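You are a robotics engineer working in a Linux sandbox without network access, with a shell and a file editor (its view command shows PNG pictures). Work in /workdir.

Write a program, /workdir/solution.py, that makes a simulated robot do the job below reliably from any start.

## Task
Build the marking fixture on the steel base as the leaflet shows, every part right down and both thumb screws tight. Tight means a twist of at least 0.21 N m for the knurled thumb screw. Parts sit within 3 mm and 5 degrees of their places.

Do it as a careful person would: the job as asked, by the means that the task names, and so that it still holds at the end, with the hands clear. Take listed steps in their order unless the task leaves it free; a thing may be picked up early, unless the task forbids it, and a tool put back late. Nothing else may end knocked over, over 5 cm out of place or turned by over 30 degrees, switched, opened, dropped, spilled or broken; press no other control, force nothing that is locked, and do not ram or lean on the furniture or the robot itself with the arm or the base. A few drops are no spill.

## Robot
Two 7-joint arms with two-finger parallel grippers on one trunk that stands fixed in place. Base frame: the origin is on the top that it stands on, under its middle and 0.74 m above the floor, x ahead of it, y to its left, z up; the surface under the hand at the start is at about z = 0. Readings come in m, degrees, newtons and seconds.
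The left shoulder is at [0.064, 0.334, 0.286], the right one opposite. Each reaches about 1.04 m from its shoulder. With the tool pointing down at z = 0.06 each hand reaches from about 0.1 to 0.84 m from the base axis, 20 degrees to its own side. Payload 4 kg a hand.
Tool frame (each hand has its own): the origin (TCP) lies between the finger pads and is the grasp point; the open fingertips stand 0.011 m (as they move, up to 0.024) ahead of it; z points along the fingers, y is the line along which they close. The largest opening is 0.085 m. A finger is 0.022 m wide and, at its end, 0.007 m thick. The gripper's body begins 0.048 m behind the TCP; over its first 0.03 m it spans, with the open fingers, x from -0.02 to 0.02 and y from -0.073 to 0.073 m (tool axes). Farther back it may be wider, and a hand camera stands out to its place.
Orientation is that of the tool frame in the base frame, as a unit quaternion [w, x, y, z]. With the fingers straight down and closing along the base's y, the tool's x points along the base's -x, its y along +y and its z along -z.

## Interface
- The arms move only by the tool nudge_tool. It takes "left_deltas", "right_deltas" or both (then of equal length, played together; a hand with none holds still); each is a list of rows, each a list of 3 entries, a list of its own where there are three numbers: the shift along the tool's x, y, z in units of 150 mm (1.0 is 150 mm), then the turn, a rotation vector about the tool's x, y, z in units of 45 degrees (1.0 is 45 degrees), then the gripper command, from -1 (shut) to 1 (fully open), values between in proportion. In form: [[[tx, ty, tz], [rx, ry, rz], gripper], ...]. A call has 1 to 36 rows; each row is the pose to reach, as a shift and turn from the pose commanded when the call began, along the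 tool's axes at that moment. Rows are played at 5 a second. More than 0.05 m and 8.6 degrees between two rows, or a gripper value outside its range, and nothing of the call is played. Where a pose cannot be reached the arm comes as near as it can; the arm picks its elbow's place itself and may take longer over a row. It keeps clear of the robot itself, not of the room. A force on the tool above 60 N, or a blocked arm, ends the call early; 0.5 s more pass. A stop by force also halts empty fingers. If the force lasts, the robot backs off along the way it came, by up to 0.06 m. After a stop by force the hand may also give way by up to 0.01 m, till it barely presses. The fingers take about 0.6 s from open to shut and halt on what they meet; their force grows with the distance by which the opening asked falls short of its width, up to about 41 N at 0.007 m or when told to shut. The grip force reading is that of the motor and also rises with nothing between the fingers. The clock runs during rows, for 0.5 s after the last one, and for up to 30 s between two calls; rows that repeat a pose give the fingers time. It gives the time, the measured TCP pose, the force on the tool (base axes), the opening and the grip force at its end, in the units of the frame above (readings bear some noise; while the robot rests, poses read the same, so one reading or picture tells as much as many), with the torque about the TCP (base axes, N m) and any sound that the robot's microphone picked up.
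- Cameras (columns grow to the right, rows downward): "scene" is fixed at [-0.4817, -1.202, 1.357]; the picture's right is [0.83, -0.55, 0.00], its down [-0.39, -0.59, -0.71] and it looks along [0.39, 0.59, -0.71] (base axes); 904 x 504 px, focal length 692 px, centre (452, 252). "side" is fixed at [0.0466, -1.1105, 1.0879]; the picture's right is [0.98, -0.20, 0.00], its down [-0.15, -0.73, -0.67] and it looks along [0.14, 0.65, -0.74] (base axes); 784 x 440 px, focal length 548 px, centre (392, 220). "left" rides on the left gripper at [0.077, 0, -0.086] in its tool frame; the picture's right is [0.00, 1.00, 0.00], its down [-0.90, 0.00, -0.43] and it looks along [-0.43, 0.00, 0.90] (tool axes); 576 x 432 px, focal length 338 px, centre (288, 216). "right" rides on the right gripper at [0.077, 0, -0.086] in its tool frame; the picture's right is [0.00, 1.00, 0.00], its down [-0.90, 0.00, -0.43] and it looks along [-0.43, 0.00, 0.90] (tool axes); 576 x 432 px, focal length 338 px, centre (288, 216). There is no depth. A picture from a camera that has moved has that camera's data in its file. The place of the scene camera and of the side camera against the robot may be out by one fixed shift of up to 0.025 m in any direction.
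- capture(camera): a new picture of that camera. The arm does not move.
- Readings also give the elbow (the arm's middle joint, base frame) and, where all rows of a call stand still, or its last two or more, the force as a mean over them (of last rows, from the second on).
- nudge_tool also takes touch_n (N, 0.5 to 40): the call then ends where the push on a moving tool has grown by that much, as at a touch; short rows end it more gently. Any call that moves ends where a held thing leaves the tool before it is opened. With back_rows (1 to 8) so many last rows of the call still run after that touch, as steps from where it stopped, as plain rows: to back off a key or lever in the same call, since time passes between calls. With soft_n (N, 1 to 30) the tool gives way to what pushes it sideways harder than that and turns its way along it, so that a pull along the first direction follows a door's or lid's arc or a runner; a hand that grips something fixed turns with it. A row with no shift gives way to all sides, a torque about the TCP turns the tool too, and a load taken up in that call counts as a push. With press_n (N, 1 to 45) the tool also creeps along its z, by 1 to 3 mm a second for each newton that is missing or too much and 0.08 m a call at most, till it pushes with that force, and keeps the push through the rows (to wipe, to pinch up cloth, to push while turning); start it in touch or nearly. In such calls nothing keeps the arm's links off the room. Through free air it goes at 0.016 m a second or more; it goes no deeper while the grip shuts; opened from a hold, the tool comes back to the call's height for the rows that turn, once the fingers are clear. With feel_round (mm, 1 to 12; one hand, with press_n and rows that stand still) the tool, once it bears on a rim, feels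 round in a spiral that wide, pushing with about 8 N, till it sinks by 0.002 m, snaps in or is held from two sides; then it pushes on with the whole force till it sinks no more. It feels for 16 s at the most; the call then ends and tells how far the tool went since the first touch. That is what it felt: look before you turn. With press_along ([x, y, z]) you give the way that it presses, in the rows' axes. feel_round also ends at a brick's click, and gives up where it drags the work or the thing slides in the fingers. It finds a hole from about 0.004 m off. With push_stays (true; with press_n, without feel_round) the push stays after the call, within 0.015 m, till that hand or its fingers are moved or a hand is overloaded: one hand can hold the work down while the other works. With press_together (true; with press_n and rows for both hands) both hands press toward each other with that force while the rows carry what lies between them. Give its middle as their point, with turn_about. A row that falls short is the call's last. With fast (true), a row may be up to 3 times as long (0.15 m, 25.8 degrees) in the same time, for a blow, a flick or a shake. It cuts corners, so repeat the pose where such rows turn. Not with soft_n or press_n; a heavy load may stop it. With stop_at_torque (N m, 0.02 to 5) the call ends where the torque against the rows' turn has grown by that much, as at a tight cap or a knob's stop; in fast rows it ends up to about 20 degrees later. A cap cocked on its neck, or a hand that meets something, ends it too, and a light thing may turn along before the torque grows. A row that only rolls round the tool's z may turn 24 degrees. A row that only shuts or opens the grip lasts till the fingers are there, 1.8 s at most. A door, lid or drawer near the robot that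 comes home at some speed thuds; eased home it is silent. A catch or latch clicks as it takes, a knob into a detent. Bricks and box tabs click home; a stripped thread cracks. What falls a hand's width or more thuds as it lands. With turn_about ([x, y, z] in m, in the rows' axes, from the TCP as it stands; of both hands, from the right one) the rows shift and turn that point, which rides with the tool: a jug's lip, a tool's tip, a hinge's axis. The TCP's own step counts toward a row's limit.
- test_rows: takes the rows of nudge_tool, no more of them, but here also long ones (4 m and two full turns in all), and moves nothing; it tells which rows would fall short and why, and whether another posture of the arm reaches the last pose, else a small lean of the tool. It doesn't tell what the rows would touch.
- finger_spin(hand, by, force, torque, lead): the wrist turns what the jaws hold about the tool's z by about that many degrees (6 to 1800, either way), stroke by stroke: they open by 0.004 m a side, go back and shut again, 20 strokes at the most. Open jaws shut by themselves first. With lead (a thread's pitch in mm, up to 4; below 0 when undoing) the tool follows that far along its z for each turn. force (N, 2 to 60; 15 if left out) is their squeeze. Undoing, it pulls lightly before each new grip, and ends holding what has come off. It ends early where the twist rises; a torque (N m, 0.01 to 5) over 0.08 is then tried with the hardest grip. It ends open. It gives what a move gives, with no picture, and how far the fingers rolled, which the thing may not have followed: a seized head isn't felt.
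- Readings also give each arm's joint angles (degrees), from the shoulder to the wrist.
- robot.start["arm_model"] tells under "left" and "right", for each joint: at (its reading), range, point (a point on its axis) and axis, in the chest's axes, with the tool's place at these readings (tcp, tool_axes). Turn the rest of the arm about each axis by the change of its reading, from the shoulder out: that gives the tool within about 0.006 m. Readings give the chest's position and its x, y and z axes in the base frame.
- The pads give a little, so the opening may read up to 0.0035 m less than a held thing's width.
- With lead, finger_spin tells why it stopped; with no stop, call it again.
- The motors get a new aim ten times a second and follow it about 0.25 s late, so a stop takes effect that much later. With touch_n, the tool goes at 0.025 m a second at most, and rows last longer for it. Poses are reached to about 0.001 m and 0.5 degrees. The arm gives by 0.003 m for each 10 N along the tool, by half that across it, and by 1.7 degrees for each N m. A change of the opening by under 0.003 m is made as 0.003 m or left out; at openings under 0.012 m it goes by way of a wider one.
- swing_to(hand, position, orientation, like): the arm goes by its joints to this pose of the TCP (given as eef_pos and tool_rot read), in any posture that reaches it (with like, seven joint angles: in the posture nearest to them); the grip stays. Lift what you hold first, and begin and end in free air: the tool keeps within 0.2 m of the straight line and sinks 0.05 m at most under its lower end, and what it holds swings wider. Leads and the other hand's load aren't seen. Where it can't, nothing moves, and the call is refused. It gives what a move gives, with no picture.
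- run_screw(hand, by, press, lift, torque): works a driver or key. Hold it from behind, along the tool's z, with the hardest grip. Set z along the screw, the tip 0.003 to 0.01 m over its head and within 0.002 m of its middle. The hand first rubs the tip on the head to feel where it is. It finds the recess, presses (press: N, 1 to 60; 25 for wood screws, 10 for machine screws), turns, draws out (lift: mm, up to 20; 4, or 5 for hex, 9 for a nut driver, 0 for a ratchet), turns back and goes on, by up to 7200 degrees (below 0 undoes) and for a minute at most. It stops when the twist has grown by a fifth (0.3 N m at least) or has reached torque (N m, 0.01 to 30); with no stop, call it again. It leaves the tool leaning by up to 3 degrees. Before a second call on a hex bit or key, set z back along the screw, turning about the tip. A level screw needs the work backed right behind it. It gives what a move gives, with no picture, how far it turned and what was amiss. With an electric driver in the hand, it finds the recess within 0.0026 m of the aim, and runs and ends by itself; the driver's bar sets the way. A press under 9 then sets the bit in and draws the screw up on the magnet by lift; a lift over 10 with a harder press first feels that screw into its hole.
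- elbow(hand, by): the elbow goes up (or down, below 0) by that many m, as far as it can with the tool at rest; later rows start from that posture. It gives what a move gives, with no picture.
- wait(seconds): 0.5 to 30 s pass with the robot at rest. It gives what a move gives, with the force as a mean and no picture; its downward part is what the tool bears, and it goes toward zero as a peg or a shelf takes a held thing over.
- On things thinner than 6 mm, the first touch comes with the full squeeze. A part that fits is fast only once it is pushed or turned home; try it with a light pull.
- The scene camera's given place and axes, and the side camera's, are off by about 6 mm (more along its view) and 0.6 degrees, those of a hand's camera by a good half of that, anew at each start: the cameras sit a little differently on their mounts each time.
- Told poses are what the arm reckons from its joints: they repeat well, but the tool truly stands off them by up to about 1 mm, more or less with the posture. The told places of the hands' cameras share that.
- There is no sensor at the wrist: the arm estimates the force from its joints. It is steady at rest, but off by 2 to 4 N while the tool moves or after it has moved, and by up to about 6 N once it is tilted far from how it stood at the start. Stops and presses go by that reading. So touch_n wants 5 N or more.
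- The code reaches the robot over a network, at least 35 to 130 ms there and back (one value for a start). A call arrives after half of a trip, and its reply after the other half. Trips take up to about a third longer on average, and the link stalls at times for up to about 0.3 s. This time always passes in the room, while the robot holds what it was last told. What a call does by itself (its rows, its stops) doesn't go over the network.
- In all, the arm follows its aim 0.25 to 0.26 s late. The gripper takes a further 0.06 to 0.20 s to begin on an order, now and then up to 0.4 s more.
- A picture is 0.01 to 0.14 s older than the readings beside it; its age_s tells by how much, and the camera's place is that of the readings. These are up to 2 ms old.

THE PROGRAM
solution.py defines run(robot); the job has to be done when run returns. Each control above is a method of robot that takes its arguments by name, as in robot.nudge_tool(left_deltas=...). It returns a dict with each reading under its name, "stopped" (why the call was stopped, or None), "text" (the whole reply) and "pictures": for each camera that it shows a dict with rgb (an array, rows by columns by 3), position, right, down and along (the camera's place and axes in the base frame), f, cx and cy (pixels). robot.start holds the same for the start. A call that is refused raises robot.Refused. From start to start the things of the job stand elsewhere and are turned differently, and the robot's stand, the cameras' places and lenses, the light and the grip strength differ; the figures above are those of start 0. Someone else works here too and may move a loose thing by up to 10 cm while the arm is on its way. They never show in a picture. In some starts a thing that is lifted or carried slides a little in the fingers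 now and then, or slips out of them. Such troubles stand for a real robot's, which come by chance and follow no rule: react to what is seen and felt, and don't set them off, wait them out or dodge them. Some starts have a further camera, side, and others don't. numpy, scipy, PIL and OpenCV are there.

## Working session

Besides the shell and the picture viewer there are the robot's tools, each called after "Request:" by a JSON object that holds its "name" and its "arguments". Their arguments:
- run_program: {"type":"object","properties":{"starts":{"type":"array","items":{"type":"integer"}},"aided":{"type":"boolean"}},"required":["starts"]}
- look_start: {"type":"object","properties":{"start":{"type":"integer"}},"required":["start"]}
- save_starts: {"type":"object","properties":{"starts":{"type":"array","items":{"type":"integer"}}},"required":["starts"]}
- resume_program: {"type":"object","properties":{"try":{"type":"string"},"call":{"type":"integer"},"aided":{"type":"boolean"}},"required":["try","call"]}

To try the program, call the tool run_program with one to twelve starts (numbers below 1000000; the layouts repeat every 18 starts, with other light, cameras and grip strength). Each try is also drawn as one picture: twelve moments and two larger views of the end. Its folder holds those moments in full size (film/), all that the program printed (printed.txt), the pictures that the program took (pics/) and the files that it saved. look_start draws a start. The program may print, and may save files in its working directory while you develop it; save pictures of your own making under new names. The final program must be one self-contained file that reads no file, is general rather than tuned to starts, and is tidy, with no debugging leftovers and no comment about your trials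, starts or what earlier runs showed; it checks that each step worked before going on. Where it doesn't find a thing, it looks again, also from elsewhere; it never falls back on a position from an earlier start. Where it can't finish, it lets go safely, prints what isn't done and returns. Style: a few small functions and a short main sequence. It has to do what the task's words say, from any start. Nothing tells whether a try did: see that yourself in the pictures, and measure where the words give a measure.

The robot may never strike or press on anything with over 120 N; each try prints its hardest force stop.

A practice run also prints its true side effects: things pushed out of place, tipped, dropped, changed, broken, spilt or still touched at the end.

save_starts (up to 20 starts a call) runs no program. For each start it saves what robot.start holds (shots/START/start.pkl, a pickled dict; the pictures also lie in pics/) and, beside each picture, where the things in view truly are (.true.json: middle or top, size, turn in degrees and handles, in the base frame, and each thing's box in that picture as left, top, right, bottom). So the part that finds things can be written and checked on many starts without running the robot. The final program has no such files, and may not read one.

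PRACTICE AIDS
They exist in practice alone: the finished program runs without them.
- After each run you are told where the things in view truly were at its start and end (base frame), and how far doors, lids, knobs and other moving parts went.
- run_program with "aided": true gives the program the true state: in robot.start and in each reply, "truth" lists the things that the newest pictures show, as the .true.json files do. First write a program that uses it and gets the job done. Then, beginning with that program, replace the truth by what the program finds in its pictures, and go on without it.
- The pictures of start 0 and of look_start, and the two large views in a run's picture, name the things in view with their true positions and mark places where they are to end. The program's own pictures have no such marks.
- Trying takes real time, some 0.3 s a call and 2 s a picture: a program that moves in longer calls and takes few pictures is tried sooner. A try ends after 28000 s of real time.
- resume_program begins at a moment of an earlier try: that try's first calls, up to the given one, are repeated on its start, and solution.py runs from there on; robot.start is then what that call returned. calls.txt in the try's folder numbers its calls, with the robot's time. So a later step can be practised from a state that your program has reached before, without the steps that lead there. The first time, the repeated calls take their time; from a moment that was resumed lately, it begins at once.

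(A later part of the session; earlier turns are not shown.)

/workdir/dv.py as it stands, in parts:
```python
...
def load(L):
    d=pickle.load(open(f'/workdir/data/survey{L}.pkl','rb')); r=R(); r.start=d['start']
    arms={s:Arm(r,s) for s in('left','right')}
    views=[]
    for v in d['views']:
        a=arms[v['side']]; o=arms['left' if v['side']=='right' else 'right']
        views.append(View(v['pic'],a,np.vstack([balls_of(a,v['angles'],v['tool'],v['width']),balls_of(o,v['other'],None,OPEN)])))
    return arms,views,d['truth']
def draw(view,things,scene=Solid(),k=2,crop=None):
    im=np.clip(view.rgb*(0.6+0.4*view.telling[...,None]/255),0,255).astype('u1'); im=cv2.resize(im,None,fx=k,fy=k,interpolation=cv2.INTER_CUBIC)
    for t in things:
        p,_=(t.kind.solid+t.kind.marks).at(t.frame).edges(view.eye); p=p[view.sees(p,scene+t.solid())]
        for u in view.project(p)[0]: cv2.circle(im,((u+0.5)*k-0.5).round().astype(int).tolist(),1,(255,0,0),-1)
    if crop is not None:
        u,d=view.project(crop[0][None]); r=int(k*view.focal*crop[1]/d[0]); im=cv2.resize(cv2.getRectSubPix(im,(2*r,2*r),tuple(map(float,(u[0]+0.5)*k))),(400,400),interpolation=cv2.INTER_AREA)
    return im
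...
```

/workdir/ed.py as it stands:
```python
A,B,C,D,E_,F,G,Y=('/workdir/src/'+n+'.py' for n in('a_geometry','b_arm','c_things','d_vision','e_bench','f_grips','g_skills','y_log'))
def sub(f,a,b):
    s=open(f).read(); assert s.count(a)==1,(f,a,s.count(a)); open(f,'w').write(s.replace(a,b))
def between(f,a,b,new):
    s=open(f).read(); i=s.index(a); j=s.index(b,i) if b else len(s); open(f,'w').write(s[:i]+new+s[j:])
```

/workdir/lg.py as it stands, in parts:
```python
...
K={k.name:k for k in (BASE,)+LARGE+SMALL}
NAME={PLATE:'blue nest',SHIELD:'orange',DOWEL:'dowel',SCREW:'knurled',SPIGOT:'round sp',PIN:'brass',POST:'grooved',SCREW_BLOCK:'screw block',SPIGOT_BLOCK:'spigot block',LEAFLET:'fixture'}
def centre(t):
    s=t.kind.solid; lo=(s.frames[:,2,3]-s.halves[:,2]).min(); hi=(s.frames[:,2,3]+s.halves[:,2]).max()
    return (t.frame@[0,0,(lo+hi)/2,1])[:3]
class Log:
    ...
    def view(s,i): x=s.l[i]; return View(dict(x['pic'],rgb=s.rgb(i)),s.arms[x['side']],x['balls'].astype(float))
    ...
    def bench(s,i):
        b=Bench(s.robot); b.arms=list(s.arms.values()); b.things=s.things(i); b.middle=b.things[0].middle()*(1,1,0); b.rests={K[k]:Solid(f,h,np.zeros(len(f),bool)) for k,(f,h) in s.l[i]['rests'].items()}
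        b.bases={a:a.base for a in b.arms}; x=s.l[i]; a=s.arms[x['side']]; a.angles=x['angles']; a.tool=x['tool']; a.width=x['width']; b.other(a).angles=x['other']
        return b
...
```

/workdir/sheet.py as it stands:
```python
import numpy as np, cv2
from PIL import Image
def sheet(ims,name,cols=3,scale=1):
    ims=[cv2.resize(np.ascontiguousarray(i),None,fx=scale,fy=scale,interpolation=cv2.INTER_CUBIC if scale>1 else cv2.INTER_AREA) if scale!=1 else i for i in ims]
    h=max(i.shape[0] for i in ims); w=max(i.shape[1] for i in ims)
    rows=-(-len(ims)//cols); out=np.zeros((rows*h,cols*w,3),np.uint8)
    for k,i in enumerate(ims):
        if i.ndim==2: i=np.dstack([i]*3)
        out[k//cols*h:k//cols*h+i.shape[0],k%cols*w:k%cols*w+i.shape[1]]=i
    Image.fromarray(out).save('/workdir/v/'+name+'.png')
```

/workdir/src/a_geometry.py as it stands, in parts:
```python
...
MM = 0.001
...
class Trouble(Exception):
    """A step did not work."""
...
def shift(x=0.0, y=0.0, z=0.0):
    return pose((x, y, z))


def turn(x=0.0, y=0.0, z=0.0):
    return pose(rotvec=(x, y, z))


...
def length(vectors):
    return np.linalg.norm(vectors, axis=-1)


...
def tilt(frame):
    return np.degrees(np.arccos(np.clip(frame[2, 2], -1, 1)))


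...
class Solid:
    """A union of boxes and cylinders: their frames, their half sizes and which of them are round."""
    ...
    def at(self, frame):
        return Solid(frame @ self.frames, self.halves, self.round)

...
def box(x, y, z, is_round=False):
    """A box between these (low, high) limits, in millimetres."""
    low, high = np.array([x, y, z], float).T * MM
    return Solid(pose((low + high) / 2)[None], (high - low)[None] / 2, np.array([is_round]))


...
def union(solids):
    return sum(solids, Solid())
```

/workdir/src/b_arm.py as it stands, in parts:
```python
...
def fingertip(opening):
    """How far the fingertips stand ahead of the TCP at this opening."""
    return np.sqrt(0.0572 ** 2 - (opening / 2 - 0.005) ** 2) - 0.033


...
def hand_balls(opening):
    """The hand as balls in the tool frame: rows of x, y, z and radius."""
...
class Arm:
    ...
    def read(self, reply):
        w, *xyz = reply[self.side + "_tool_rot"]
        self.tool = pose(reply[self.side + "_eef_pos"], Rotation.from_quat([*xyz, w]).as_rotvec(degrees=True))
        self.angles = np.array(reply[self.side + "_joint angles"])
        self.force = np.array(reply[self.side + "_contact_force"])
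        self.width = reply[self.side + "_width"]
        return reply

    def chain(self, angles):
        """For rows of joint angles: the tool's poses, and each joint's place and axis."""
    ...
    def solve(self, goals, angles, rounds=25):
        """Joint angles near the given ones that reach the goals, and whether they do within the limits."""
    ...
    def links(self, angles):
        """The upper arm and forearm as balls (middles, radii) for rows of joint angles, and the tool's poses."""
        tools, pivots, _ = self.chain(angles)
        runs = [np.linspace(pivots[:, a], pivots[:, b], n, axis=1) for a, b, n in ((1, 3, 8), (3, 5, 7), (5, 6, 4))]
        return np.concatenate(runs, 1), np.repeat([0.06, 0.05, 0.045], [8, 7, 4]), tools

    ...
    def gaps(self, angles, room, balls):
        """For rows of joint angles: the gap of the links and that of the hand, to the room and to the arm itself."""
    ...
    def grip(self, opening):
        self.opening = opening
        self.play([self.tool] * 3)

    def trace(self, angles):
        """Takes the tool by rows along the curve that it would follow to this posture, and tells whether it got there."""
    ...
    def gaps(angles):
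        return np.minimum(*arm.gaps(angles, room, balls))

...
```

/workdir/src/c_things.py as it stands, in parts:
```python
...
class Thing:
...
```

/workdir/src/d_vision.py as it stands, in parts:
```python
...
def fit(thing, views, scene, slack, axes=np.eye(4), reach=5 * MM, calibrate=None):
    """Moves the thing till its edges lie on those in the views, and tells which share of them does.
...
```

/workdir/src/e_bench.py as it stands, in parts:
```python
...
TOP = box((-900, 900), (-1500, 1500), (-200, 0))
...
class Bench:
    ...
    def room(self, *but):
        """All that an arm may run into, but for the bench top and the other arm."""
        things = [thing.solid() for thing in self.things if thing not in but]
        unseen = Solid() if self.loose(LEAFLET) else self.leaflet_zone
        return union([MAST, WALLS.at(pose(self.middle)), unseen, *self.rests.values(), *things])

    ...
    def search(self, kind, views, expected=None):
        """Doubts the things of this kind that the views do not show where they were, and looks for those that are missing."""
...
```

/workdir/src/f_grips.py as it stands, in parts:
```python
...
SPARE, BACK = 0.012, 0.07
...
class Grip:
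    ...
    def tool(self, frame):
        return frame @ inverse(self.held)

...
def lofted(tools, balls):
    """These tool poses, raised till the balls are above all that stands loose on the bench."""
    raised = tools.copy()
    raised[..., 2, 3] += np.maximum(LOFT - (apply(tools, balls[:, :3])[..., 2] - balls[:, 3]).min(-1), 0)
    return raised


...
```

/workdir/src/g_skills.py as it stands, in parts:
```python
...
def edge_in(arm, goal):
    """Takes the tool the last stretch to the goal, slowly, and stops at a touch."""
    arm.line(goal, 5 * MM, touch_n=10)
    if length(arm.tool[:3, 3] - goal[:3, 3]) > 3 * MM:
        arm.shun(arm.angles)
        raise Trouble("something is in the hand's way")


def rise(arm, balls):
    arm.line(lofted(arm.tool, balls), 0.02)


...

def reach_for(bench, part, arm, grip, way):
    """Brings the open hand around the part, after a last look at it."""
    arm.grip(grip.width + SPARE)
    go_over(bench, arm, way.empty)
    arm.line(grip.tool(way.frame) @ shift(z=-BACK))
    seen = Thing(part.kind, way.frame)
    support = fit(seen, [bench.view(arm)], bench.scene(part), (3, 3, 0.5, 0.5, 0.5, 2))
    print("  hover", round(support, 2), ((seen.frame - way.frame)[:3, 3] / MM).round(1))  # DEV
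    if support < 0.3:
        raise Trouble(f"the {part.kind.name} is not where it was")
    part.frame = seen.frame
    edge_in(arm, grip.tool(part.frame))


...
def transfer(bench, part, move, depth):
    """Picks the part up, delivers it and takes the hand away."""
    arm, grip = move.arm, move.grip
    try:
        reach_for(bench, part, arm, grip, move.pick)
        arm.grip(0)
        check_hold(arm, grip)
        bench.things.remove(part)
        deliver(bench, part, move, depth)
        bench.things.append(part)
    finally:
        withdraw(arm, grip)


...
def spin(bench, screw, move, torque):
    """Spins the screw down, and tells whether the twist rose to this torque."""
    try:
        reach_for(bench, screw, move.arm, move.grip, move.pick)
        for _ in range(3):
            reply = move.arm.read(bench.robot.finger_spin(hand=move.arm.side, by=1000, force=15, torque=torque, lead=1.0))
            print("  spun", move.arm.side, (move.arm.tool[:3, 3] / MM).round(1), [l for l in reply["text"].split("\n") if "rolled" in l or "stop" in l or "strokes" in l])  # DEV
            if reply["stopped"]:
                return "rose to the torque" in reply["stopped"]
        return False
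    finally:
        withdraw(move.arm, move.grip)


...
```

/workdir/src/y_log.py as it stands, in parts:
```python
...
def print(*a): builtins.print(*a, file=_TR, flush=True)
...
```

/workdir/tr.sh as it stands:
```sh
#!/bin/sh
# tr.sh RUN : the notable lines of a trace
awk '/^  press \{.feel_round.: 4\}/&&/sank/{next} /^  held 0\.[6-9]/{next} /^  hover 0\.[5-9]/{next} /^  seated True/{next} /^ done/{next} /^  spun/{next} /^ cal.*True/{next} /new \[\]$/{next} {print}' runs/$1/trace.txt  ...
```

```bash
cd /workdir && cat lg.py | head -70; ./tr.sh 026_start63 200 | sed -n '/STEP grooved post (45, 120)/,$p'; ./tr.sh 026_start64 200 | grep -B8 -A8 'NOT SEATED'; ./tr.sh 026_start61 200 | grep -B8 -A8 'not in the hand'
```

```text
from dv import *
import glob,json,io
from PIL import Image
K={k.name:k for k in (BASE,)+LARGE+SMALL}
NAME={PLATE:'blue nest',SHIELD:'orange',DOWEL:'dowel',SCREW:'knurled',SPIGOT:'round sp',PIN:'brass',POST:'grooved',SCREW_BLOCK:'screw block',SPIGOT_BLOCK:'spigot block',LEAFLET:'fixture'}
def centre(t):
    s=t.kind.solid; lo=(s.frames[:,2,3]-s.halves[:,2]).min(); hi=(s.frames[:,2,3]+s.halves[:,2]).max()
    return (t.frame@[0,0,(lo+hi)/2,1])[:3]
class Log:
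    def __init__(s,run):
        s.dir=(glob.glob(f'/workdir/runs/{run}')+glob.glob(f'/workdir/runs/{run}*'))[0]; s.l=pickle.load(open(s.dir+'/log.pkl','rb'))
        s.files=[f for f in sorted(glob.glob(s.dir+'/pics/*.png'),key=lambda f:int(f.split('/')[-1].split('_')[0])) if not f.split('/')[-1].startswith('000')]
        r=R(); r.start=s.l[0].get('start') or pickle.load(open(f"/workdir/data/survey{int(s.dir.split('start')[1])%18}.pkl",'rb'))['start']; s.robot=r
        s.arms={}
        for side in('left','right'):
            a=s.arms[side]=Arm(r,side); last=[x for x in s.l if x['side']==side][-1]; a.mount_error=last['mount']; a.base=last['base']
    def rgb(s,i):
        f=f'{s.dir}/view{i%len(s.l)}.png'
        return np.array(Image.open(f if glob.glob(f) else s.files[i]).convert('RGB'))
    def view(s,i): x=s.l[i]; return View(dict(x['pic'],rgb=s.rgb(i)),s.arms[x['side']],x['balls'].astype(float))
    def things(s,i): return [Thing(K[n],f,r,m) for n,f,r,m in s.l[i]['things']]
    def bench(s,i):
        b=Bench(s.robot); b.arms=list(s.arms.values()); b.things=s.things(i); b.middle=b.things[0].middle()*(1,1,0); b.rests={K[k]:Solid(f,h,np.zeros(len(f),bool)) for k,(f,h) in s.l[i]['rests'].items()}
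        b.bases={a:a.base for a in b.arms}; x=s.l[i]; a=s.arms[x['side']]; a.angles=x['angles']; a.tool=x['tool']; a.width=x['width']; b.other(a).angles=x['other']
        return b
    def show(s,ids,name='t',cols=3,scale=1):
        ims=[]
        for i in ids:
            im=s.rgb(i); cv2.putText(im,f"{i} {s.l[i]['tag'][0]} t{s.l[i]['t']:.0f} {s.l[i]['side'][0]}",(5,20),0,0.6,(255,255,0),2); ims.append(im)
        sheet(ims,name,cols,scale)
    def groups(s,tag='close_up'):
        out=[]
        for i,x in enumerate(s.l):
            if tag in x['tag']:
                if out and out[-1][-1]==i-1 and len(out[-1])<3: out[-1].append(i)
                else: out.append([i])
        return out
if __name__=='__main__': Log(sys.argv[1]).show(list(map(int,sys.argv[2:])),scale=0.7)
STEP grooved post (45, 120) [t1530 v105]
 update [t1555 v108] 3 new [post [ 424 -477   46] t0 h80 r0.90]
 part post [ 424 -477   46] t0 h80 r0.90 err [-0.4 -0.6  0.2] true t0 y80.0
 move [t1555 v108] direct C0.34 right g0.24 c0.02/0.08 lean0/0
  held 0.11 [-1.3  0.   0.1] [ 0.   0.1 -0. ]
  press {feel_round: 4} [ 0.5  7.6 26.5] [-4.6 -0.3  7.6] 
  press {} [ 0.9  8.  26.3] [-4.8 -0.2  9.1] 
  held 0.2 [ 4.4 -0.   1. ] [-0. -2.  0.]
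  press {feel_round: 6} [ 2.6  2.3 25.5] [-2.6  1.1  6.9] 
  press {} [ 2.5  2.4 25.4] [-3.3  0.1  8.7] 
  held 0.09 [-1.  -0.  -0.4] [-0.   0.5  0. ]
  press {feel_round: 8} [ 2.   1.  24.1] [-2.8  5.1  6.4] 
  press {} [ 2.   0.8 24.1] [-3.4  4.  10. ] 
grooved post: the grooved post does not go in
   STOP travel stopped (right hand): the held thing left the tool; the commanded pose is now the measured one
   SOUND [heard: thud]
   POSTURE [ 34.  29. -11.  92.   7.  60.  11.] [-26.  19.  -5. 107.   2.  54. -80.]
grooved post: stopped (right hand): the held thing left the tool; the commanded pose is now the measured one
  LOST at [ 0.41  -0.022  0.111] from [ 0.424 -0.476  0.004] 0.0
 lead post [410 -21  42] t0 h0 r0.00
 update [t1673 v115] 3 new [post [432  50  12] t90 h-168 r0.76]
 update [t1704 v118] 3 new [post [ 434 -418   47] t0 h-99 r0.88]
 part post [ 434 -418   47] t0 h-99 r0.88 err [-0.1 -0.5  0.8] true t0 y-100.0
 move [t1704 v118] direct C0.32 right g0.24 c0.01/0.07 lean0/0
  press {feel_round: 4} [ 1.  -0.9 -1.5] [-5.3  0.3  3.3] 
  seated 2 0.81 0.73 [1.1 0.1 0.2]
STEP grooved post (45, -120) [t1768 v122]
 update [t1799 v125] 3 new [post [432  50  12] t90 h-131 r0.88]
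 part post [432  50  12] t90 h-131 r0.88 err [-0.7 -0.1 -0. ] true t90 y25.0
 move [t1799 v125] direct C1.66 left g0.52 c0.28/0.86 lean30/60
  press {feel_round: 4} [-0.2 -2.1 -0.2] [ 3.  -1.2 11.7] 
  seated 2 0.77 0.62 [-0.2  0.7 -1.1]
STEP beam shield (45, 0) [t1867 v129]
 update [t1889 v132] 3 new [shield [ 293 -281   49] t0 h91 r0.98]
 part shield [ 293 -281   49] t0 h91 r0.98 err [ 0.1 -0.3 -0.2] true t0 y-90.0
 move [t1889 v132] direct C0.45 right g0.27 c0.14/0.04 lean5/5
  held 0.44 [ 0.   0.2 -0.1] [0.2 0.  0. ]
  press {feel_round: 4} [-0.4 -0.4 -0.5] [3.6 0.  5.3] 
  seated 2 0.81 0 [ 0.7  0.6 -1. ]
The fixture is built.
END [t1967 v136]
 part post [ 377 -414   47] t0 h-75 r0.90 err [0.1 0.7 1.1] true t0 y-75.0
 move [t1734 v116] direct C0.31 right g0.24 c0.04/0.03 lean0/0
  press {feel_round: 4} [-0.3  3.  12.1] [0.4 2.2 5.4] 
  press {} [ 0.3  3.2 12. ] [0.2 3.1 8. ] 
  press {feel_round: 6} [0.4 6.7 5.8] [ 3.   2.3 -2.3] 
  seated 2 0.32 0.31 [-0.   0.2  0.3]
  seated 4 0.33 0.33 [-1.9  2.5  2.2]
  seated 6 0.38 0.33 [-1.6  3.3  4. ]
  NOT SEATED
 update [t1869 v128] 3 new [post [ 336 -169   56] t8 h89 r0.80]
 part post [ 336 -169   56] t8 h89 r0.80 err [0.4 0.6 0.4] true t8 y90.0
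 move [t1869 v128] direct C0.32 right g0.24 c0.03/0.05 lean3/5
  press {feel_round: 4} [ 0.2  0.9 -2.1] [4.  0.2 4.1] 
  seated 2 0.85 0.77 [ 0.4 -0.6  0. ]
STEP beam shield (45, 0) [t1932 v132]
 update [t1951 v135] 3 new [shield [ 381 -267   49] t0 h101 r0.93]
 part shield [ 381 -267   49] t0 h101 r0.93 err [-0.6 -0.1  0.2] true t0 y-79.0
 part spigot [ 91 216  11] t0 h-118 r0.90 err [-0.7  0.  -0. ] true t0 y136.0
 move [t1181 v73] direct C1.57 right g1.22 c0.29/0.06 lean10/10
  press {feel_round: 4} [-0.4 -0.1  0.4] [ 5.4 -3.8 10. ] 
  seated 2 0.84 0 [-0.2  0.2  0.4]
STEP spigot (-28, -70) [t1261 v77]
 update [t1288 v80] 3 new [spigot [322 350  11] t0 h-160 r0.93]
 part spigot [322 350  11] t0 h-160 r0.93 err [-0.4 -0.  -0. ] true t0 y-20.0
 move [t1288 v80] direct C1.58 left g1.22 c0.08/0.29 lean10/10
spigot: the spigot is not in the hand
 update [t1349 v84] 3 new [spigot [274 381  11] t0 h81 r0.87]
 update [t1371 v87] 3 new [spigot [274 381  11] t0 h4 r0.95]
 part spigot [274 381  11] t0 h4 r0.95 err [-0.7  0.  -0. ] true t0 y-19.0
 move [t1371 v87] direct C1.84 right g1.22 c0.52/0.10 lean10/10
  press {feel_round: 4} [ 0.3 -0.4  0.9] [-0.9  2.4  9.6] 
  seated 2 0.83 0 [-0.1 -0.2  0.2]
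STEP brass pin (-8, 41) [t1441 v91]
 update [t1471 v94] 3 new [pin [403 -47  19] t0 h-0 r0.90]
```

```bash
cd /workdir && cat > t_held.py <<'E'
from lg import *
for run in sys.argv[1:]:
    L=Log(run)
    print(run,[(i,x['extra'].get('kind','')[-5:]) for i,x in enumerate(L.l) if x['tag'][0]=='regauge' and 'post' in x['extra'].get('kind','')])
E
python t_held.py 026_start63 026_start56 026_start64; cat dv.py | head -50; grep -n -B3 -A3 blocked runs/026_start58/calls.txt | cut -c1-250 | head -30
```

```text
026_start63 [(109, ' post'), (110, ' post'), (111, ' post'), (119, ' post'), (126, ' post')]
026_start56 [(167, ' post'), (168, ' post'), (169, ' post'), (177, ' post'), (184, ' post')]
026_start64 [(110, ' post'), (117, ' post'), (118, ' post'), (129, ' post')]
"""offline harness"""
import pickle,time,sys
from sheet import sheet
for f in ('a_geometry','b_arm','c_things','d_vision','e_bench','f_grips'): exec(compile(open(f'/workdir/src/{f}.py').read(),f,'exec'))
np.set_printoptions(precision=4,suppress=True,linewidth=170)
class R: pass
def balls_of(arm,angles,tool,width):
    m,r,t=arm.links(angles[None]); hb=hand_balls(width)
    return np.vstack([np.c_[m[0],r],np.c_[apply(tool if tool is not None else t[0],hb[:,:3]),hb[:,3]]])
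def load(L):
    d=pickle.load(open(f'/workdir/data/survey{L}.pkl','rb')); r=R(); r.start=d['start']
    arms={s:Arm(r,s) for s in('left','right')}
    views=[]
    for v in d['views']:
        a=arms[v['side']]; o=arms['left' if v['side']=='right' else 'right']
        views.append(View(v['pic'],a,np.vstack([balls_of(a,v['angles'],v['tool'],v['width']),balls_of(o,v['other'],None,OPEN)])))
    return arms,views,d['truth']
def draw(view,things,scene=Solid(),k=2,crop=None):
    im=np.clip(view.rgb*(0.6+0.4*view.telling[...,None]/255),0,255).astype('u1'); im=cv2.resize(im,None,fx=k,fy=k,interpolation=cv2.INTER_CUBIC)
    for t in things:
        p,_=(t.kind.solid+t.kind.marks).at(t.frame).edges(view.eye); p=p[view.sees(p,scene+t.solid())]
        for u in view.project(p)[0]: cv2.circle(im,((u+0.5)*k-0.5).round().astype(int).tolist(),1,(255,0,0),-1)
    if crop is not None:
        u,d=view.project(crop[0][None]); r=int(k*view.focal*crop[1]/d[0]); im=cv2.resize(cv2.getRectSubPix(im,(2*r,2*r),tuple(map(float,(u[0]+0.5)*k))),(400,400),interpolation=cv2.INTER_AREA)
    return im
def logviews(run,L):
    import glob
    l=pickle.load(open(glob.glob(f'/workdir/runs/{run}*')[0]+'/log.pkl','rb')); cl,cr,_=pickle.load(open(f'/workdir/data/found{L}.pkl','rb'))
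    arms={}
    for s,c in (('left',cl),('right',cr)): arms[s]=R(); arms[s].mount_error=c[1]; arms[s].base=c[0]; arms[s].bench_tint=np.array([-.265,-.16,4.9])
    return [View(x['pic'],arms[x['side']],x['balls']) for x in l],l
def rectify(view,frame,xr,yr,res=0.1,gain=1.0):
    X,Y=np.meshgrid(np.arange(*xr,res),np.arange(yr[1],yr[0],-res)); P=apply(frame,np.stack([X,Y,0*X],-1)*MM)
    im=(255*(view.sample(P,view.rgb)[0]/255)**gain).clip(0,255).astype('u1')
    for x in range(int(np.ceil(xr[0]/5))*5,xr[1],5): im[::6 if x else 2,int((x-xr[0])/res)]=(255,0,0)
    for y in range(int(np.ceil(yr[0]/5+.01))*5,yr[1],5): im[min(int((yr[1]-y)/res),len(im)-1),::6 if y else 2]=(255,0,0)
    return im
```

```bash
cd /workdir && cat > t_x.py <<'E'
from lg import *
ims=[]
for run,ids in (('026_start63',(109,110,119)),('026_start56',(167,168,169))):
    L=Log(run)
    for i in ids:
        x=L.l[i]; v=L.view(i); t=Thing(K[x['extra']['kind']],x['tool']@x['extra']['held'])
        ims.append(draw(v,[t],k=1))
sheet(ims,'t',3,1)
E
python t_x.py; python - <<'E'
import re
l=open('/workdir/runs/026_start58/calls.txt').read().split('\n')
for x in l:
    m=re.search(r'(\d+\.?\d*) s',x)
    if m and 1842<float(m.group(1))<1880: print(x[:200])
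print(l[:3])
E
```

```text
586 1857.2 s nudge_tool
587 1863.0 s swing_to
588 1866.7 s swing_to
589 1867.9 s nudge_tool
590 1869.0 s wait
591 1869.0 s capture
592 1870.3 s nudge_tool
593 1872.2 s nudge_tool
594 1873.8 s nudge_tool
595 1875.4 s nudge_tool
['1 0.8 s nudge_tool', '2 2.3 s nudge_tool', '3 10.8 s swing_to']
```

View /workdir/v/t.png

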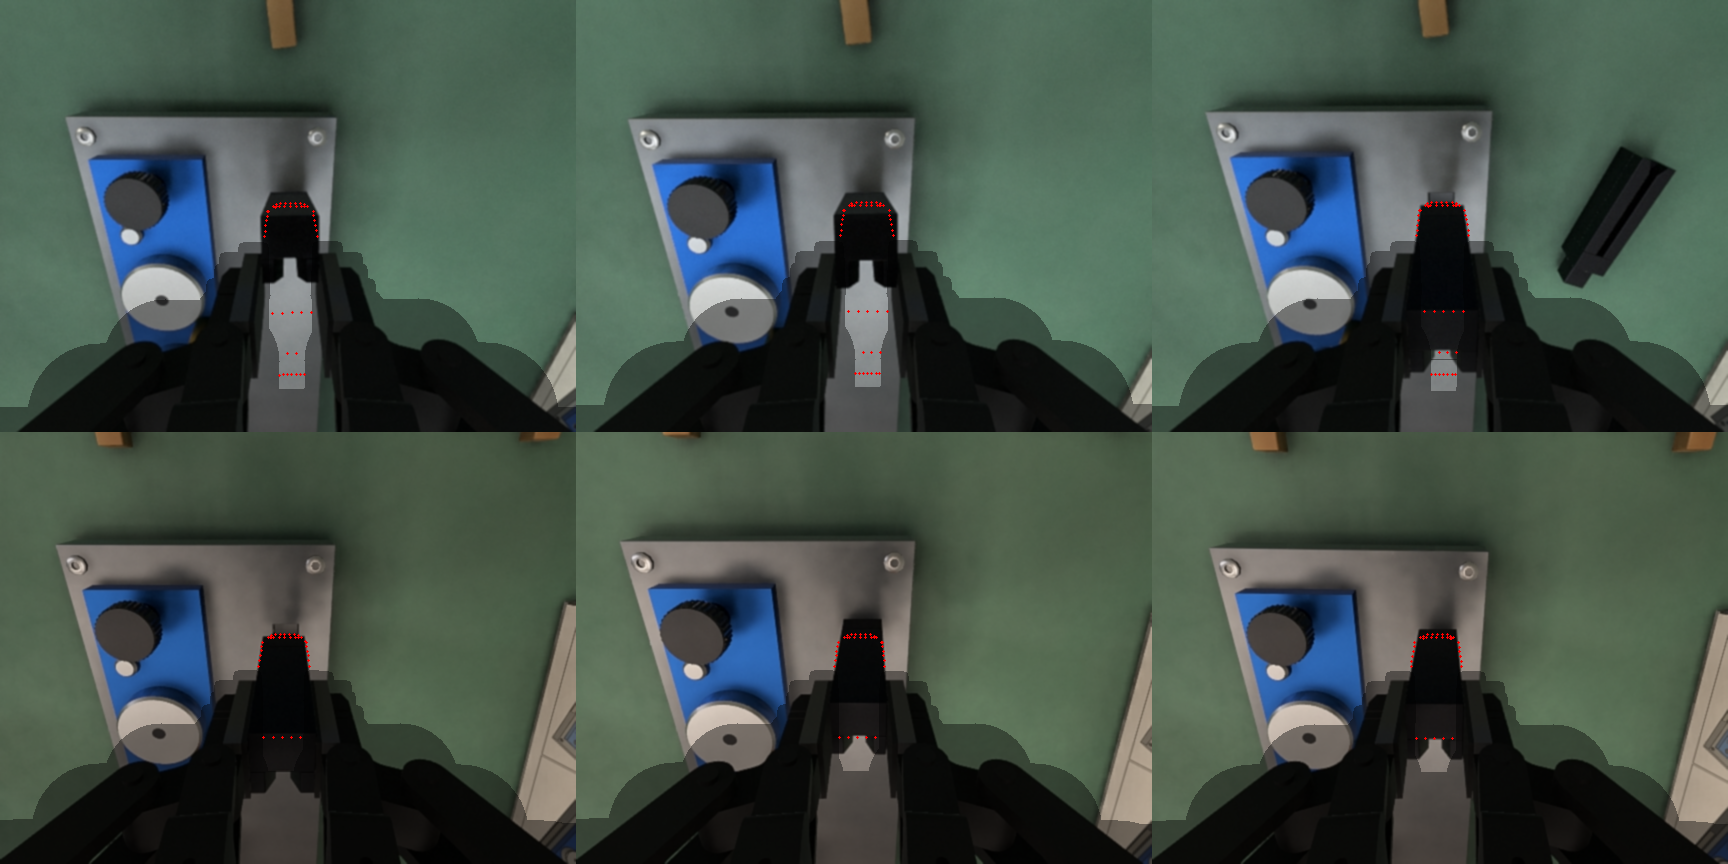

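```bash
cd /workdir && python - <<'E'
import glob,collections,re
c=collections.Counter(); runs=0; withslip=0; per=[]
for f in sorted(glob.glob('runs/0*/trace.txt')):
    t=open(f).read()
    if 'DEV DROP' in t or t.count('STEP')<8: continue
    runs+=1; step=None; n=0; last=''
    for l in t.split('\n'):
        if l.startswith('STEP'): step=l.split('(')[0][5:].strip()
        if 'STOP' in l and 'left the tool' in l: last=l.split()[1]
        if 'LOST' in l: c[step,last]+=1; n+=1; last=''
    per.append(n)
print(runs,sorted(per))
for k in sorted(c): print(k,c[k])
E
grep -l 'blocked' runs/02[0-9]*/trace.txt; grep -h 'blocked\|above 60\|force on the tool rose' runs/02[0-9]*/trace.txt | cut -c1-140
```

```text
34 [0, 0, 0, 0, 0, 0, 0, 0, 0, 0, 0, 0, 0, 0, 0, 0, 0, 0, 0, 1, 1, 1, 1, 1, 2, 2, 2, 2, 2, 3, 5, 5, 7, 7]
('beam shield', 'rise') 1
('brass pin', 'rise') 2
('brass pin', 'stopped') 1
('brass pin', 'travel') 5
('dowel', 'rise') 1
('dowel', 'set_in') 1
('dowel', 'travel') 2
('grooved post', 'rise') 2
('grooved post', 'travel') 4
('nest plate', 'rise') 1
('nest plate', 'travel') 2
('spigot', 'rise') 5
('spigot', 'travel') 8
('thumb screw', 'rise') 2
('thumb screw', 'swing') 1
('thumb screw', 'travel') 4
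runs/026_start58/trace.txt
   STOP rise stopped in row 1 (left hand): the arm was blocked (upper arm on something outside); the commanded pose is now the measured one
```

```bash
cd /workdir && cat > t_x.py <<'E'
from lg import *
L=Log('026_start58')
for i in (130,131):
    x=L.l[i]; print(i,x['tag'],x['t'],x['angles'],x['tool'][:3,3],x['tool'][:3,2])
x=L.l[130]; b=L.bench(130); a=L.arms['left']; print(b.middle)
ang=x['angles'][None]
for g in (x['tool'],x['tool']@shift(z=-BACK),lofted(x['tool']@shift(z=-BACK),hand_balls(0.06))):
    ang,ok=a.solve(g[None],ang); m,r,t=a.links(ang); print(ang.round(),ok,a.chain(ang)[1][0,3],a.gaps(ang,b.room()+TOP,hand_balls(0.06)),g[:3,3])
E
python t_x.py; ls runs/026_start58/film; sed -n 588,600p runs/026_start58/calls.txt
```

```text
130 ['reach_for', 'transfer', 'mount', 'mount'] 1869.0 [  1.1  56.4  -4.7 135.    6.1 -70.7   5.7] [0.6082 0.247  0.0567] [ 0.8447 -0.1872 -0.5014]
131 ['look', 'close_up', 'examine', 'examine'] 1885.8 [   7.5   48.2    4.8   64.6   -6.2   65.7 -106.9] [0.6697 0.2615 0.1353] [ 0.0268 -0.0407 -0.9988]
[ 0.2911 -0.0546  0.    ]
[[  1.  56.  -5. 135.   6. -71.   6.]] [ True] [0.4104 0.3285 0.519 ] (array([0.0657]), array([0.0347])) [0.6082 0.247  0.0567]
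[[ -1.  52.  -4. 147.   7. -79.   7.]] [ True] [0.3935 0.3386 0.5425] (array([0.1007]), array([0.0713])) [0.5491 0.2601 0.0918]
[[ -1.  42.  -5. 148.   7. -69.   5.]] [ True] [0.3421 0.3404 0.598 ] (array([0.131]), array([0.1068])) [0.5491 0.2601 0.1339]
00_0s.png
01_56s.png
02_98s.png
03_234s.png
04_374s.png
05_543s.png
06_864s.png
07_1194s.png
08_1474s.png
09_1904s.png
10_2232s.png
11_2705s.png
588 1866.7 s swing_to
589 1867.9 s nudge_tool
590 1869.0 s wait
591 1869.0 s capture
592 1870.3 s nudge_tool
593 1872.2 s nudge_tool
594 1873.8 s nudge_tool
595 1875.4 s nudge_tool
596 1881.0 s swing_to
597 1884.8 s swing_to
598 1885.8 s wait
599 1885.9 s capture
600 1891.4 s swing_to
```

```bash
cd /workdir && python - <<'E'
from ed import *
sub(G,'''def reach_for(bench, part, arm, grip, way):
    """Brings the open hand around the part, after a last look at it."""''','''def reach_for(bench, part, arm, grip, way):
    """Brings the open hand before the part, and takes a last look at it."""''')
sub(G,'''    if support < 0.3:
        raise Trouble(f"the {part.kind.name} is not where it was")
    part.frame = seen.frame
    edge_in(arm, grip.tool(part.frame))
''','''    if support < 0.3:
        rise(arm, hand_balls(arm.width))
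        raise Trouble(f"the {part.kind.name} is not where it was")
    part.frame = seen.frame
''')
sub(G,'''    try:
        reach_for(bench, part, arm, grip, move.pick)
        arm.grip(0)
''','''    reach_for(bench, part, arm, grip, move.pick)
    try:
        edge_in(arm, grip.tool(part.frame))
        arm.grip(0)
''')
sub(G,'''    try:
        reach_for(bench, screw, move.arm, move.grip, move.pick)
''','''    reach_for(bench, screw, move.arm, move.grip, move.pick)
    try:
        edge_in(move.arm, move.grip.tool(screw.frame))
''')
E
cat > t_held.py <<'E'
from lg import *
out=[]
for d in sorted(glob.glob('runs/02[46]_*')):
    L=Log(d.split('/')[-1])
    for i,x in enumerate(L.l):
        if x['tag'][0]!='regauge' or not x['truth']: continue
        k=K[x['extra']['kind']]; t=Thing(k,x['tool']@x['extra']['held'])
        tr=[y for y in x['truth'] if 'centre' in y and y['name'].startswith(NAME[k])]
        if not tr: continue
        y=min(tr,key=lambda y:length(centre(t)-y['centre'])); e=(np.array(y['centre'])-centre(t))@x['tool'][:3,:3]/MM
        if length(e)>30: continue
        out.append(dict(run=d.split('/')[-1],i=i,kind=k.name,e=e,tilt=y.get('tilt'),true=np.array(y['centre']),y=y))
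        if length(e)>3.2 or min(y['tilt'],180-y['tilt'])>3: print(d[5:],i,k.name,e.round(1),y['tilt'],round(tilt(t.frame)),'lean',round(180-tilt(x['tool'])))
pickle.dump(out,open('data/held.pkl','wb')); print(len(out),collections.Counter(o['kind'] for o in out)); print(out[0]['y'])
E
OMP_NUM_THREADS=1 python t_held.py
```

```text
024_start37 27 dowel [-1.7  0.3 -1.1] 10 0 lean 10
024_start37 48 thumb screw [ 2.6 -0.3 -2.3] 0 0 lean 45
024_start38 74 spigot [-2.2 -0.5  4.2] 3 0 lean 22
024_start38 143 beam shield [ 0.2 -0.5  6.9] 0 0 lean 0
024_start39 109 brass pin [3.1 0.7 0. ] 2 0 lean 45
024_start40 120 brass pin [ 1.4 -0.   3.1] 0 0 lean 5
024_start40 134 grooved post [-1.5 -0.2  3.4] 2 0 lean 0
024_start47 136 dowel [-1.1 -0.5 -1.2] 9 0 lean 45
024_start47 231 grooved post [4.1 0.7 6.7] 3 1 lean 1
024_start52 135 nest plate [0.2 0.1 6.3] 0 0 lean 0
026_start52 63 thumb screw [-2.1 -0.8  3.2] 2 0 lean 45
026_start56 168 grooved post [-0.1  0.4 19.5] 3 0 lean 0
026_start56 169 grooved post [-3.6 -0.2 17.6] 1 1 lean 1
026_start57 103 spigot [-1.1 -0.1  4.2] 2 0 lean 22
026_start59 48 thumb screw [-0.2  0.  -2.8] 4 4 lean 49
026_start59 163 grooved post [-1.7 -0.4  1.4] 4 0 lean 45
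026_start60 53 thumb screw [-1.8 -1.9 -2.6] 1 0 lean 45
026_start61 57 thumb screw [ 2.7 -0.1 -2.8] 2 0 lean 60
026_start63 109 grooved post [ 3.8 -0.3 26.2] 14 1 lean 1
026_start63 110 grooved post [ 7.1 -0.5 17.4] 15 1 lean 1
026_start63 111 grooved post [ 8.9 -0.5 15.9] 15 1 lean 1
026_start64 48 thumb screw [-1.  -0.4 -3.1] 4 1 lean 59
026_start64 82 spigot [-3.1 -1.3  0.1] 0 0 lean 22
026_start64 118 grooved post [ 0.3 -0.3 -1.4] 6 0 lean 0
332 Counter({'spigot': 69, 'brass pin': 68, 'grooved post': 52, 'dowel': 49, 'thumb screw': 48, 'nest plate': 24, 'beam shield': 22})
{'name': 'dowel pin', 'centre': [0.249, 0.154, 0.049], 'size': [0.012, 0.012, 0.03], 'yaw': -151.0, 'tilt': 1, 'foot_top_z': [0.033, 0.064]}
```

```bash
cd /workdir && cat > t_x.py <<'E'
from lg import *
H=pickle.load(open('data/held.pkl','rb')); logs={}; res=[]
def old(view,tool,k,held,w):
    s=Thing(k,tool@held); r=fit(s,[view],Solid(),(3,0.3,3,0.3,3,0.3),tool,4*MM); return (s.frame if r>0.4 else tool@held),r
def new(view,tool,k,held,w,pen=0.003):
    view.free=np.full_like(view.free,255)
    side=w/2/MM; tip=fingertip(w)/MM
    fingers=union(box((-12,12),ys,(-60,tip+1)) for ys in ((side-2,60),(-60,2-side))).at(tool)
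    out=[]
    for slide,lean in itertools.product((0,5,10,15,20,25,-5),(0,10,-10)):
        s=Thing(k,shift(z=-slide*MM)@tool@turn(y=lean)@held); r=fit(s,[view],fingers,(3,0.3,3,0.3,3,0.3),tool,4*MM)
        out.append((r-pen*(abs(slide)+abs(lean)),r,s.frame))
    _,r,f=max(out,key=lambda o:o[0]); return (f if r>0.4 else tool@held),r,out[0][1]
for o in H:
    L=logs.get(o['run']) or logs.setdefault(o['run'],Log(o['run'])); x=L.l[o['i']]; k=K[o['kind']]
    a=(x['tool'],k,x['extra']['held'],x['extra']['width']); v=L.view(o['i'])
    f0,r0=old(v,*a); f1,r1,r10=new(v,*a)
    e=[((centre(Thing(k,f))-o['true'])/MM).round(1) for f in (a[0]@a[2],f0,f1)]
    res.append((k.name,*map(length,e),r0,r1))
    if max(length(e[1]),length(e[2]))>3.5: print(o['run'],o['i'],k.name,*e,round(r0,2),round(r1,2),round(r10,2),o['tilt'],round(tilt(f1)))
for k in set(r[0] for r in res):
    a=np.array([r[1:] for r in res if r[0]==k]); print(k,np.median(a,0).round(2),a.mean(0).round(2),a.min(0)[3:].round(2))
E
time OMP_NUM_THREADS=1 python t_x.py
```

```text
024_start37 93 brass pin [ 0.5  0.1 -0.5] [ 0.3  0.4 -0.7] [ 1.  -1.   3.7] 0.58 0.73 0.67 1 1
024_start38 26 dowel [ 0.9 -0.8  0.9] [ 0.9 -0.8  0.9] [ 1.  -0.3 -4.1] 0.0 0.53 0.48 1 2
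024_start38 47 thumb screw [-0.1 -0.9 -0.2] [-2.6  3.5 -0.5] [-2.6  3.5 -0.5] 0.79 0.8 0.8 1 4
024_start38 61 thumb screw [ 0.6 -0.6 -0.2] [ 1.9 -2.9 -1. ] [ 1.8 -2.5 -1. ] 0.76 0.76 0.76 1 5
024_start38 108 brass pin [ 1.3 -1.3  0.4] [ 1.2 -1.3 -0.2] [-1.8  3.8  1.5] 0.55 0.63 0.59 0 13
024_start38 143 beam shield [-0.5  0.2  6.9] [-0.5  0.2  6.3] [-0.5  0.2  6.2] 0.62 0.64 0.64 0 1
024_start39 95 brass pin [-0.3 -0.5 -0.3] [-0.3 -0.5 -0.3] [-1.   1.2 -3.9] 0.38 0.6 0.53 1 1
024_start39 102 brass pin [ 0.1 -0.   0.7] [-0.1  0.2  0.7] [-1.1  1.8 -3.9] 0.41 0.69 0.67 1 1
024_start40 120 brass pin [ 0.6 -0.9  3.2] [-0.4  0.6  1.2] [ 1.  -2.1 -3.1] 0.64 0.67 0.51 0 1
024_start41 91 brass pin [ 0.3 -1.  -0.7] [ 0.3 -1.  -0.7] [-2.2  3.7  0.6] 0.23 0.58 0.42 1 12
024_start41 105 brass pin [-0.1  0.2 -0.6] [-0.1  0.2 -0.6] [1.1 4.2 0.7] 0.24 0.6 0.43 1 12
024_start43 57 thumb screw [ 1.  -1.4  0.6] [ 2.4 -3.5  1.6] [ 2.4 -3.5  1.6] 0.88 0.89 0.89 0 0
024_start43 91 brass pin [-0.  -0.2  0.1] [-0.2  0.2  0.3] [ 1.2 -1.8  4.7] 0.47 0.7 0.63 0 0
024_start43 105 brass pin [-0.2  0.7 -0.2] [-1.1 -0.5  0.6] [-1.8 -1.5 -3.3] 0.46 0.66 0.58 0 3
024_start43 126 beam shield [ 0.1 -0.6  0. ] [ 0.4 -0.5  0.5] [ 0.4 -0.5 -4.9] 0.58 0.64 0.62 0 0
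024_start45 113 brass pin [ 0.2 -0.3 -0.8] [ 0.2 -0.3 -0.8] [ 0.8 -1.1  4.6] 0.26 0.71 0.57 0 0
024_start45 127 brass pin [-0.3  1.2  0.5] [-0.3  1.   0.1] [-0.3  3.4 -2.6] 0.63 0.73 0.66 1 2
024_start46 105 brass pin [-0.2  0.5  1.4] [-0.8 -0.2  1.9] [-1.7 -2.  -3. ] 0.52 0.72 0.63 0 2
024_start47 136 dowel [-1.7  0.1 -0.1] [-1.7  0.1 -0.1] [0.7 0.7 4.1] 0.0 0.77 0.61 9 8
024_start47 231 grooved post [-0.8 -4.   6.8] [-0.9 -3.4  9.2] [-0.9 -2.  -2.2] 0.42 0.66 0.38 3 3
024_start53 33 dowel [-1.4  0.8 -0.4] [-1.4  0.8 -0.4] [-1.7  1.2  3.8] 0.0 0.54 0.49 1 0
024_start53 122 spigot [0.3 1.8 0.3] [1.2 3.4 3.4] [-1.3 -5.3 -7. ] 0.52 0.58 0.48 0 9
024_start53 129 brass pin [ 0.8 -1.7 -0.8] [ 0.8 -1.7 -0.8] [-0.9  0.8 -5.1] 0.04 0.74 0.69 1 1
026_start52 104 brass pin [0.  0.3 0.1] [0.  0.3 0.1] [ 1.9 -3.   2.6] 0.0 0.59 0.53 1 13
026_start52 118 brass pin [0.1 0.3 0.1] [0.1 0.3 0.1] [ 0.2  0.4 -5.2] 0.0 0.65 0.61 1 5
026_start54 59 thumb screw [ 0.7  0.2 -0.1] [-4.2 -1.   1.2] [-4.1 -1.   1.3] 0.89 0.9 0.9 1 1
026_start54 119 brass pin [ 0.5  0.4 -0.5] [ 0.5  0.4 -0.5] [ 2.5 -3.   0.6] 0.33 0.64 0.51 1 11
026_start54 126 brass pin [-0.  -0.1  0. ] [-0.7  0.4 -0.7] [ 1.8 -2.1 -5.1] 0.64 0.62 0.61 1 2
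026_start55 99 brass pin [-1.2  1.1 -0.4] [-0.8  0.5 -0.7] [-1.7  1.8 -5. ] 0.41 0.71 0.68 0 3
026_start55 106 brass pin [-1.3  0.7  0.3] [-1.3  0.7  0.3] [-4.5 -1.3  1.3] 0.37 0.68 0.57 1 11
026_start56 26 dowel [-1.2 -0.4  0.9] [-1.2 -0.4  0.9] [-1.6 -1.8  4.4] 0.0 0.64 0.62 1 1
026_start56 54 thumb screw [ 0.2  0.3 -1. ] [-1.1  4.8 -1.4] [-1.1  4.7 -1.4] 0.76 0.79 0.79 0 5
026_start56 128 brass pin [ 0.2 -0.1  0.4] [ 0.2 -0.   0.3] [-1.   2.  -4.3] 0.4 0.59 0.57 0 1
026_start56 153 brass pin [ 0.5  0.8 -0.4] [ 0.5  0.8 -0.4] [ 1.3 -0.6  4.9] 0.31 0.63 0.61 1 0
026_start56 160 brass pin [-0.4 -0.1  0. ] [-0.4  0.  -0.7] [-0.4 -3.3 -5.2] 0.61 0.66 0.63 1 1
026_start56 168 grooved post [-0.5  0.  19.5] [-0.5  0.  19.5] [-0.1 -0.3 -0.4] 0.4 0.6 0.33 3 2
026_start56 169 grooved post [ 0.1  3.3 17.6] [ 0.1  3.3 17.6] [ 0.2  0.6 -0.9] 0.39 0.7 0.32 1 1
026_start58 156 brass pin [0.2 0.6 0.3] [0.  0.7 0.4] [-1.3  2.9 -5.2] 0.41 0.73 0.6 1 1
026_start58 163 brass pin [-0.3  0.5 -0. ] [-0.5  1.1  0. ] [-1.9  3.4 -4.9] 0.42 0.68 0.55 1 1
026_start59 47 thumb screw [ 0.7 -0.4 -1.4] [-0.8  5.3 -1.3] [-0.8  5.  -1.2] 0.79 0.82 0.82 2 4
026_start59 86 spigot [ 1.2 -0.8 -2.1] [-2.1  1.4 -5.2] [ 0.9 -0.3  0.8] 0.7 0.91 0.65 0 1
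026_start59 107 brass pin [-0.1 -0.  -0.3] [ 0.3 -0.2  0.5] [ 1.3 -1.9 -3.7] 0.48 0.64 0.59 1 3
026_start59 114 brass pin [0.1 0.6 0.4] [ 0.3  0.5 -0.1] [-0.7  2.2 -4.3] 0.5 0.68 0.59 1 1
026_start59 121 brass pin [0.8 0.1 1.3] [0.8 0.1 1.2] [1.5 2.1 5.2] 0.5 0.65 0.56 0 1
026_start59 156 grooved post [-0.1 -1.1 -1.2] [ 0.  -1.7 -3.5] [ 0.  -2.3 -4.6] 0.66 0.62 0.57 1 2
026_start59 163 grooved post [-0.4 -2.2 -0.2] [-0.3 -3.  -1.5] [-0.7  4.2 -3.6] 0.51 0.66 0.54 4 9
026_start60 53 thumb screw [-1.4 -1.4 -3.1] [-3.7 -0.2 -2. ] [-3.7 -0.3 -2. ] 0.75 0.76 0.76 1 3
026_start62 95 brass pin [-0.3  0.1  0.5] [ 0.7 -1.8 -0.5] [-0.6  0.4 -5.1] 0.61 0.74 0.7 0 1
026_start63 26 dowel [-0.1 -1.1  0.4] [-0.1 -1.5 -0.4] [-0.6 -3.6  2.5] 0.48 0.58 0.55 0 0
026_start63 47 thumb screw [0.4 0.2 0.9] [-0.4  3.5 -0.2] [-0.3  3.4 -0.1] 0.77 0.8 0.8 1 4
026_start63 88 brass pin [-0.3 -0.1  0.3] [-0.3 -0.1  0.3] [ 0.6 -1.6  6. ] 0.16 0.7 0.57 1 0
026_start63 109 grooved post [ 0.2 -4.  26.1] [ 0.2 -4.  26.1] [ 0.1 -0.8 17.2] 0.11 0.41 0.27 14 1
026_start63 110 grooved post [ 0.4 -7.4 17.3] [ 0.4 -7.4 17.3] [ 0.4 -7.4 17.3] 0.2 0.34 0.19 15 1
026_start63 111 grooved post [ 0.4 -9.  15.8] [ 0.4 -9.  15.8] [ 0.4 -9.  15.8] 0.09 0.36 0.2 15 1
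026_start64 40 nest plate [ 1.2 -0.2 -0.2] [ 0.8 -0.1 -3.6] [ 0.8 -0.1 -3.6] 0.45 0.44 0.44 0 2
026_start64 48 thumb screw [-2.2  0.2 -2.4] [-0.5  0.   0.6] [-4.5  1.1  1.5] 0.76 0.81 0.8 4 1
026_start64 58 thumb screw [-1.4 -0.7  1.3] [-2.9 -0.8  1.7] [-3.4 -0.9  1.7] 0.77 0.8 0.8 0 0
026_start64 89 brass pin [ 2.3 -1.6 -1. ] [ 2.3 -1.6 -1. ] [ 4.5 -5.6 -0.1] 0.27 0.43 0.38 0 12
026_start64 103 brass pin [-1.8 -0.4  0.5] [-1.4 -0.2  0.4] [-3.5 -1.3 -3.9] 0.5 0.69 0.63 0 1
026_start64 118 grooved post [-0.3  0.3 -1.4] [ 0.3 -0.4 -2.3] [ 0.1 -1.2 -4. ] 0.65 0.56 0.51 6 0
nest plate [1.21 1.15 1.18 0.91 0.92] [1.43 1.28 1.28 0.89 0.9 ] [0.45 0.44]
brass pin [1.01 1.08 3.1  0.42 0.66] [1.11 1.16 3.45 0.42 0.65] [0.   0.43]
beam shield [1.13 1.05 1.2  0.44 0.5 ] [1.34 1.32 1.56 0.5  0.55] [0.29 0.4 ]
thumb screw [1.07 1.96 2.05 0.78 0.81] [1.45 2.13 2.23 0.77 0.81] [0.65 0.66]
dowel [1.07 1.07 1.52 0.32 0.73] [1.11 1.1  1.75 0.26 0.71] [0.   0.53]
spigot [1.08 1.43 1.45 0.86 0.87] [1.26 1.54 1.63 0.84 0.87] [0.52 0.58]
grooved post [1.29 1.5  1.57 0.64 0.67] [3.25 3.44 2.65 0.58 0.65] [0.09 0.34]
real	0m59.658s
user	0m58.718s
sys	0m0.744s
```

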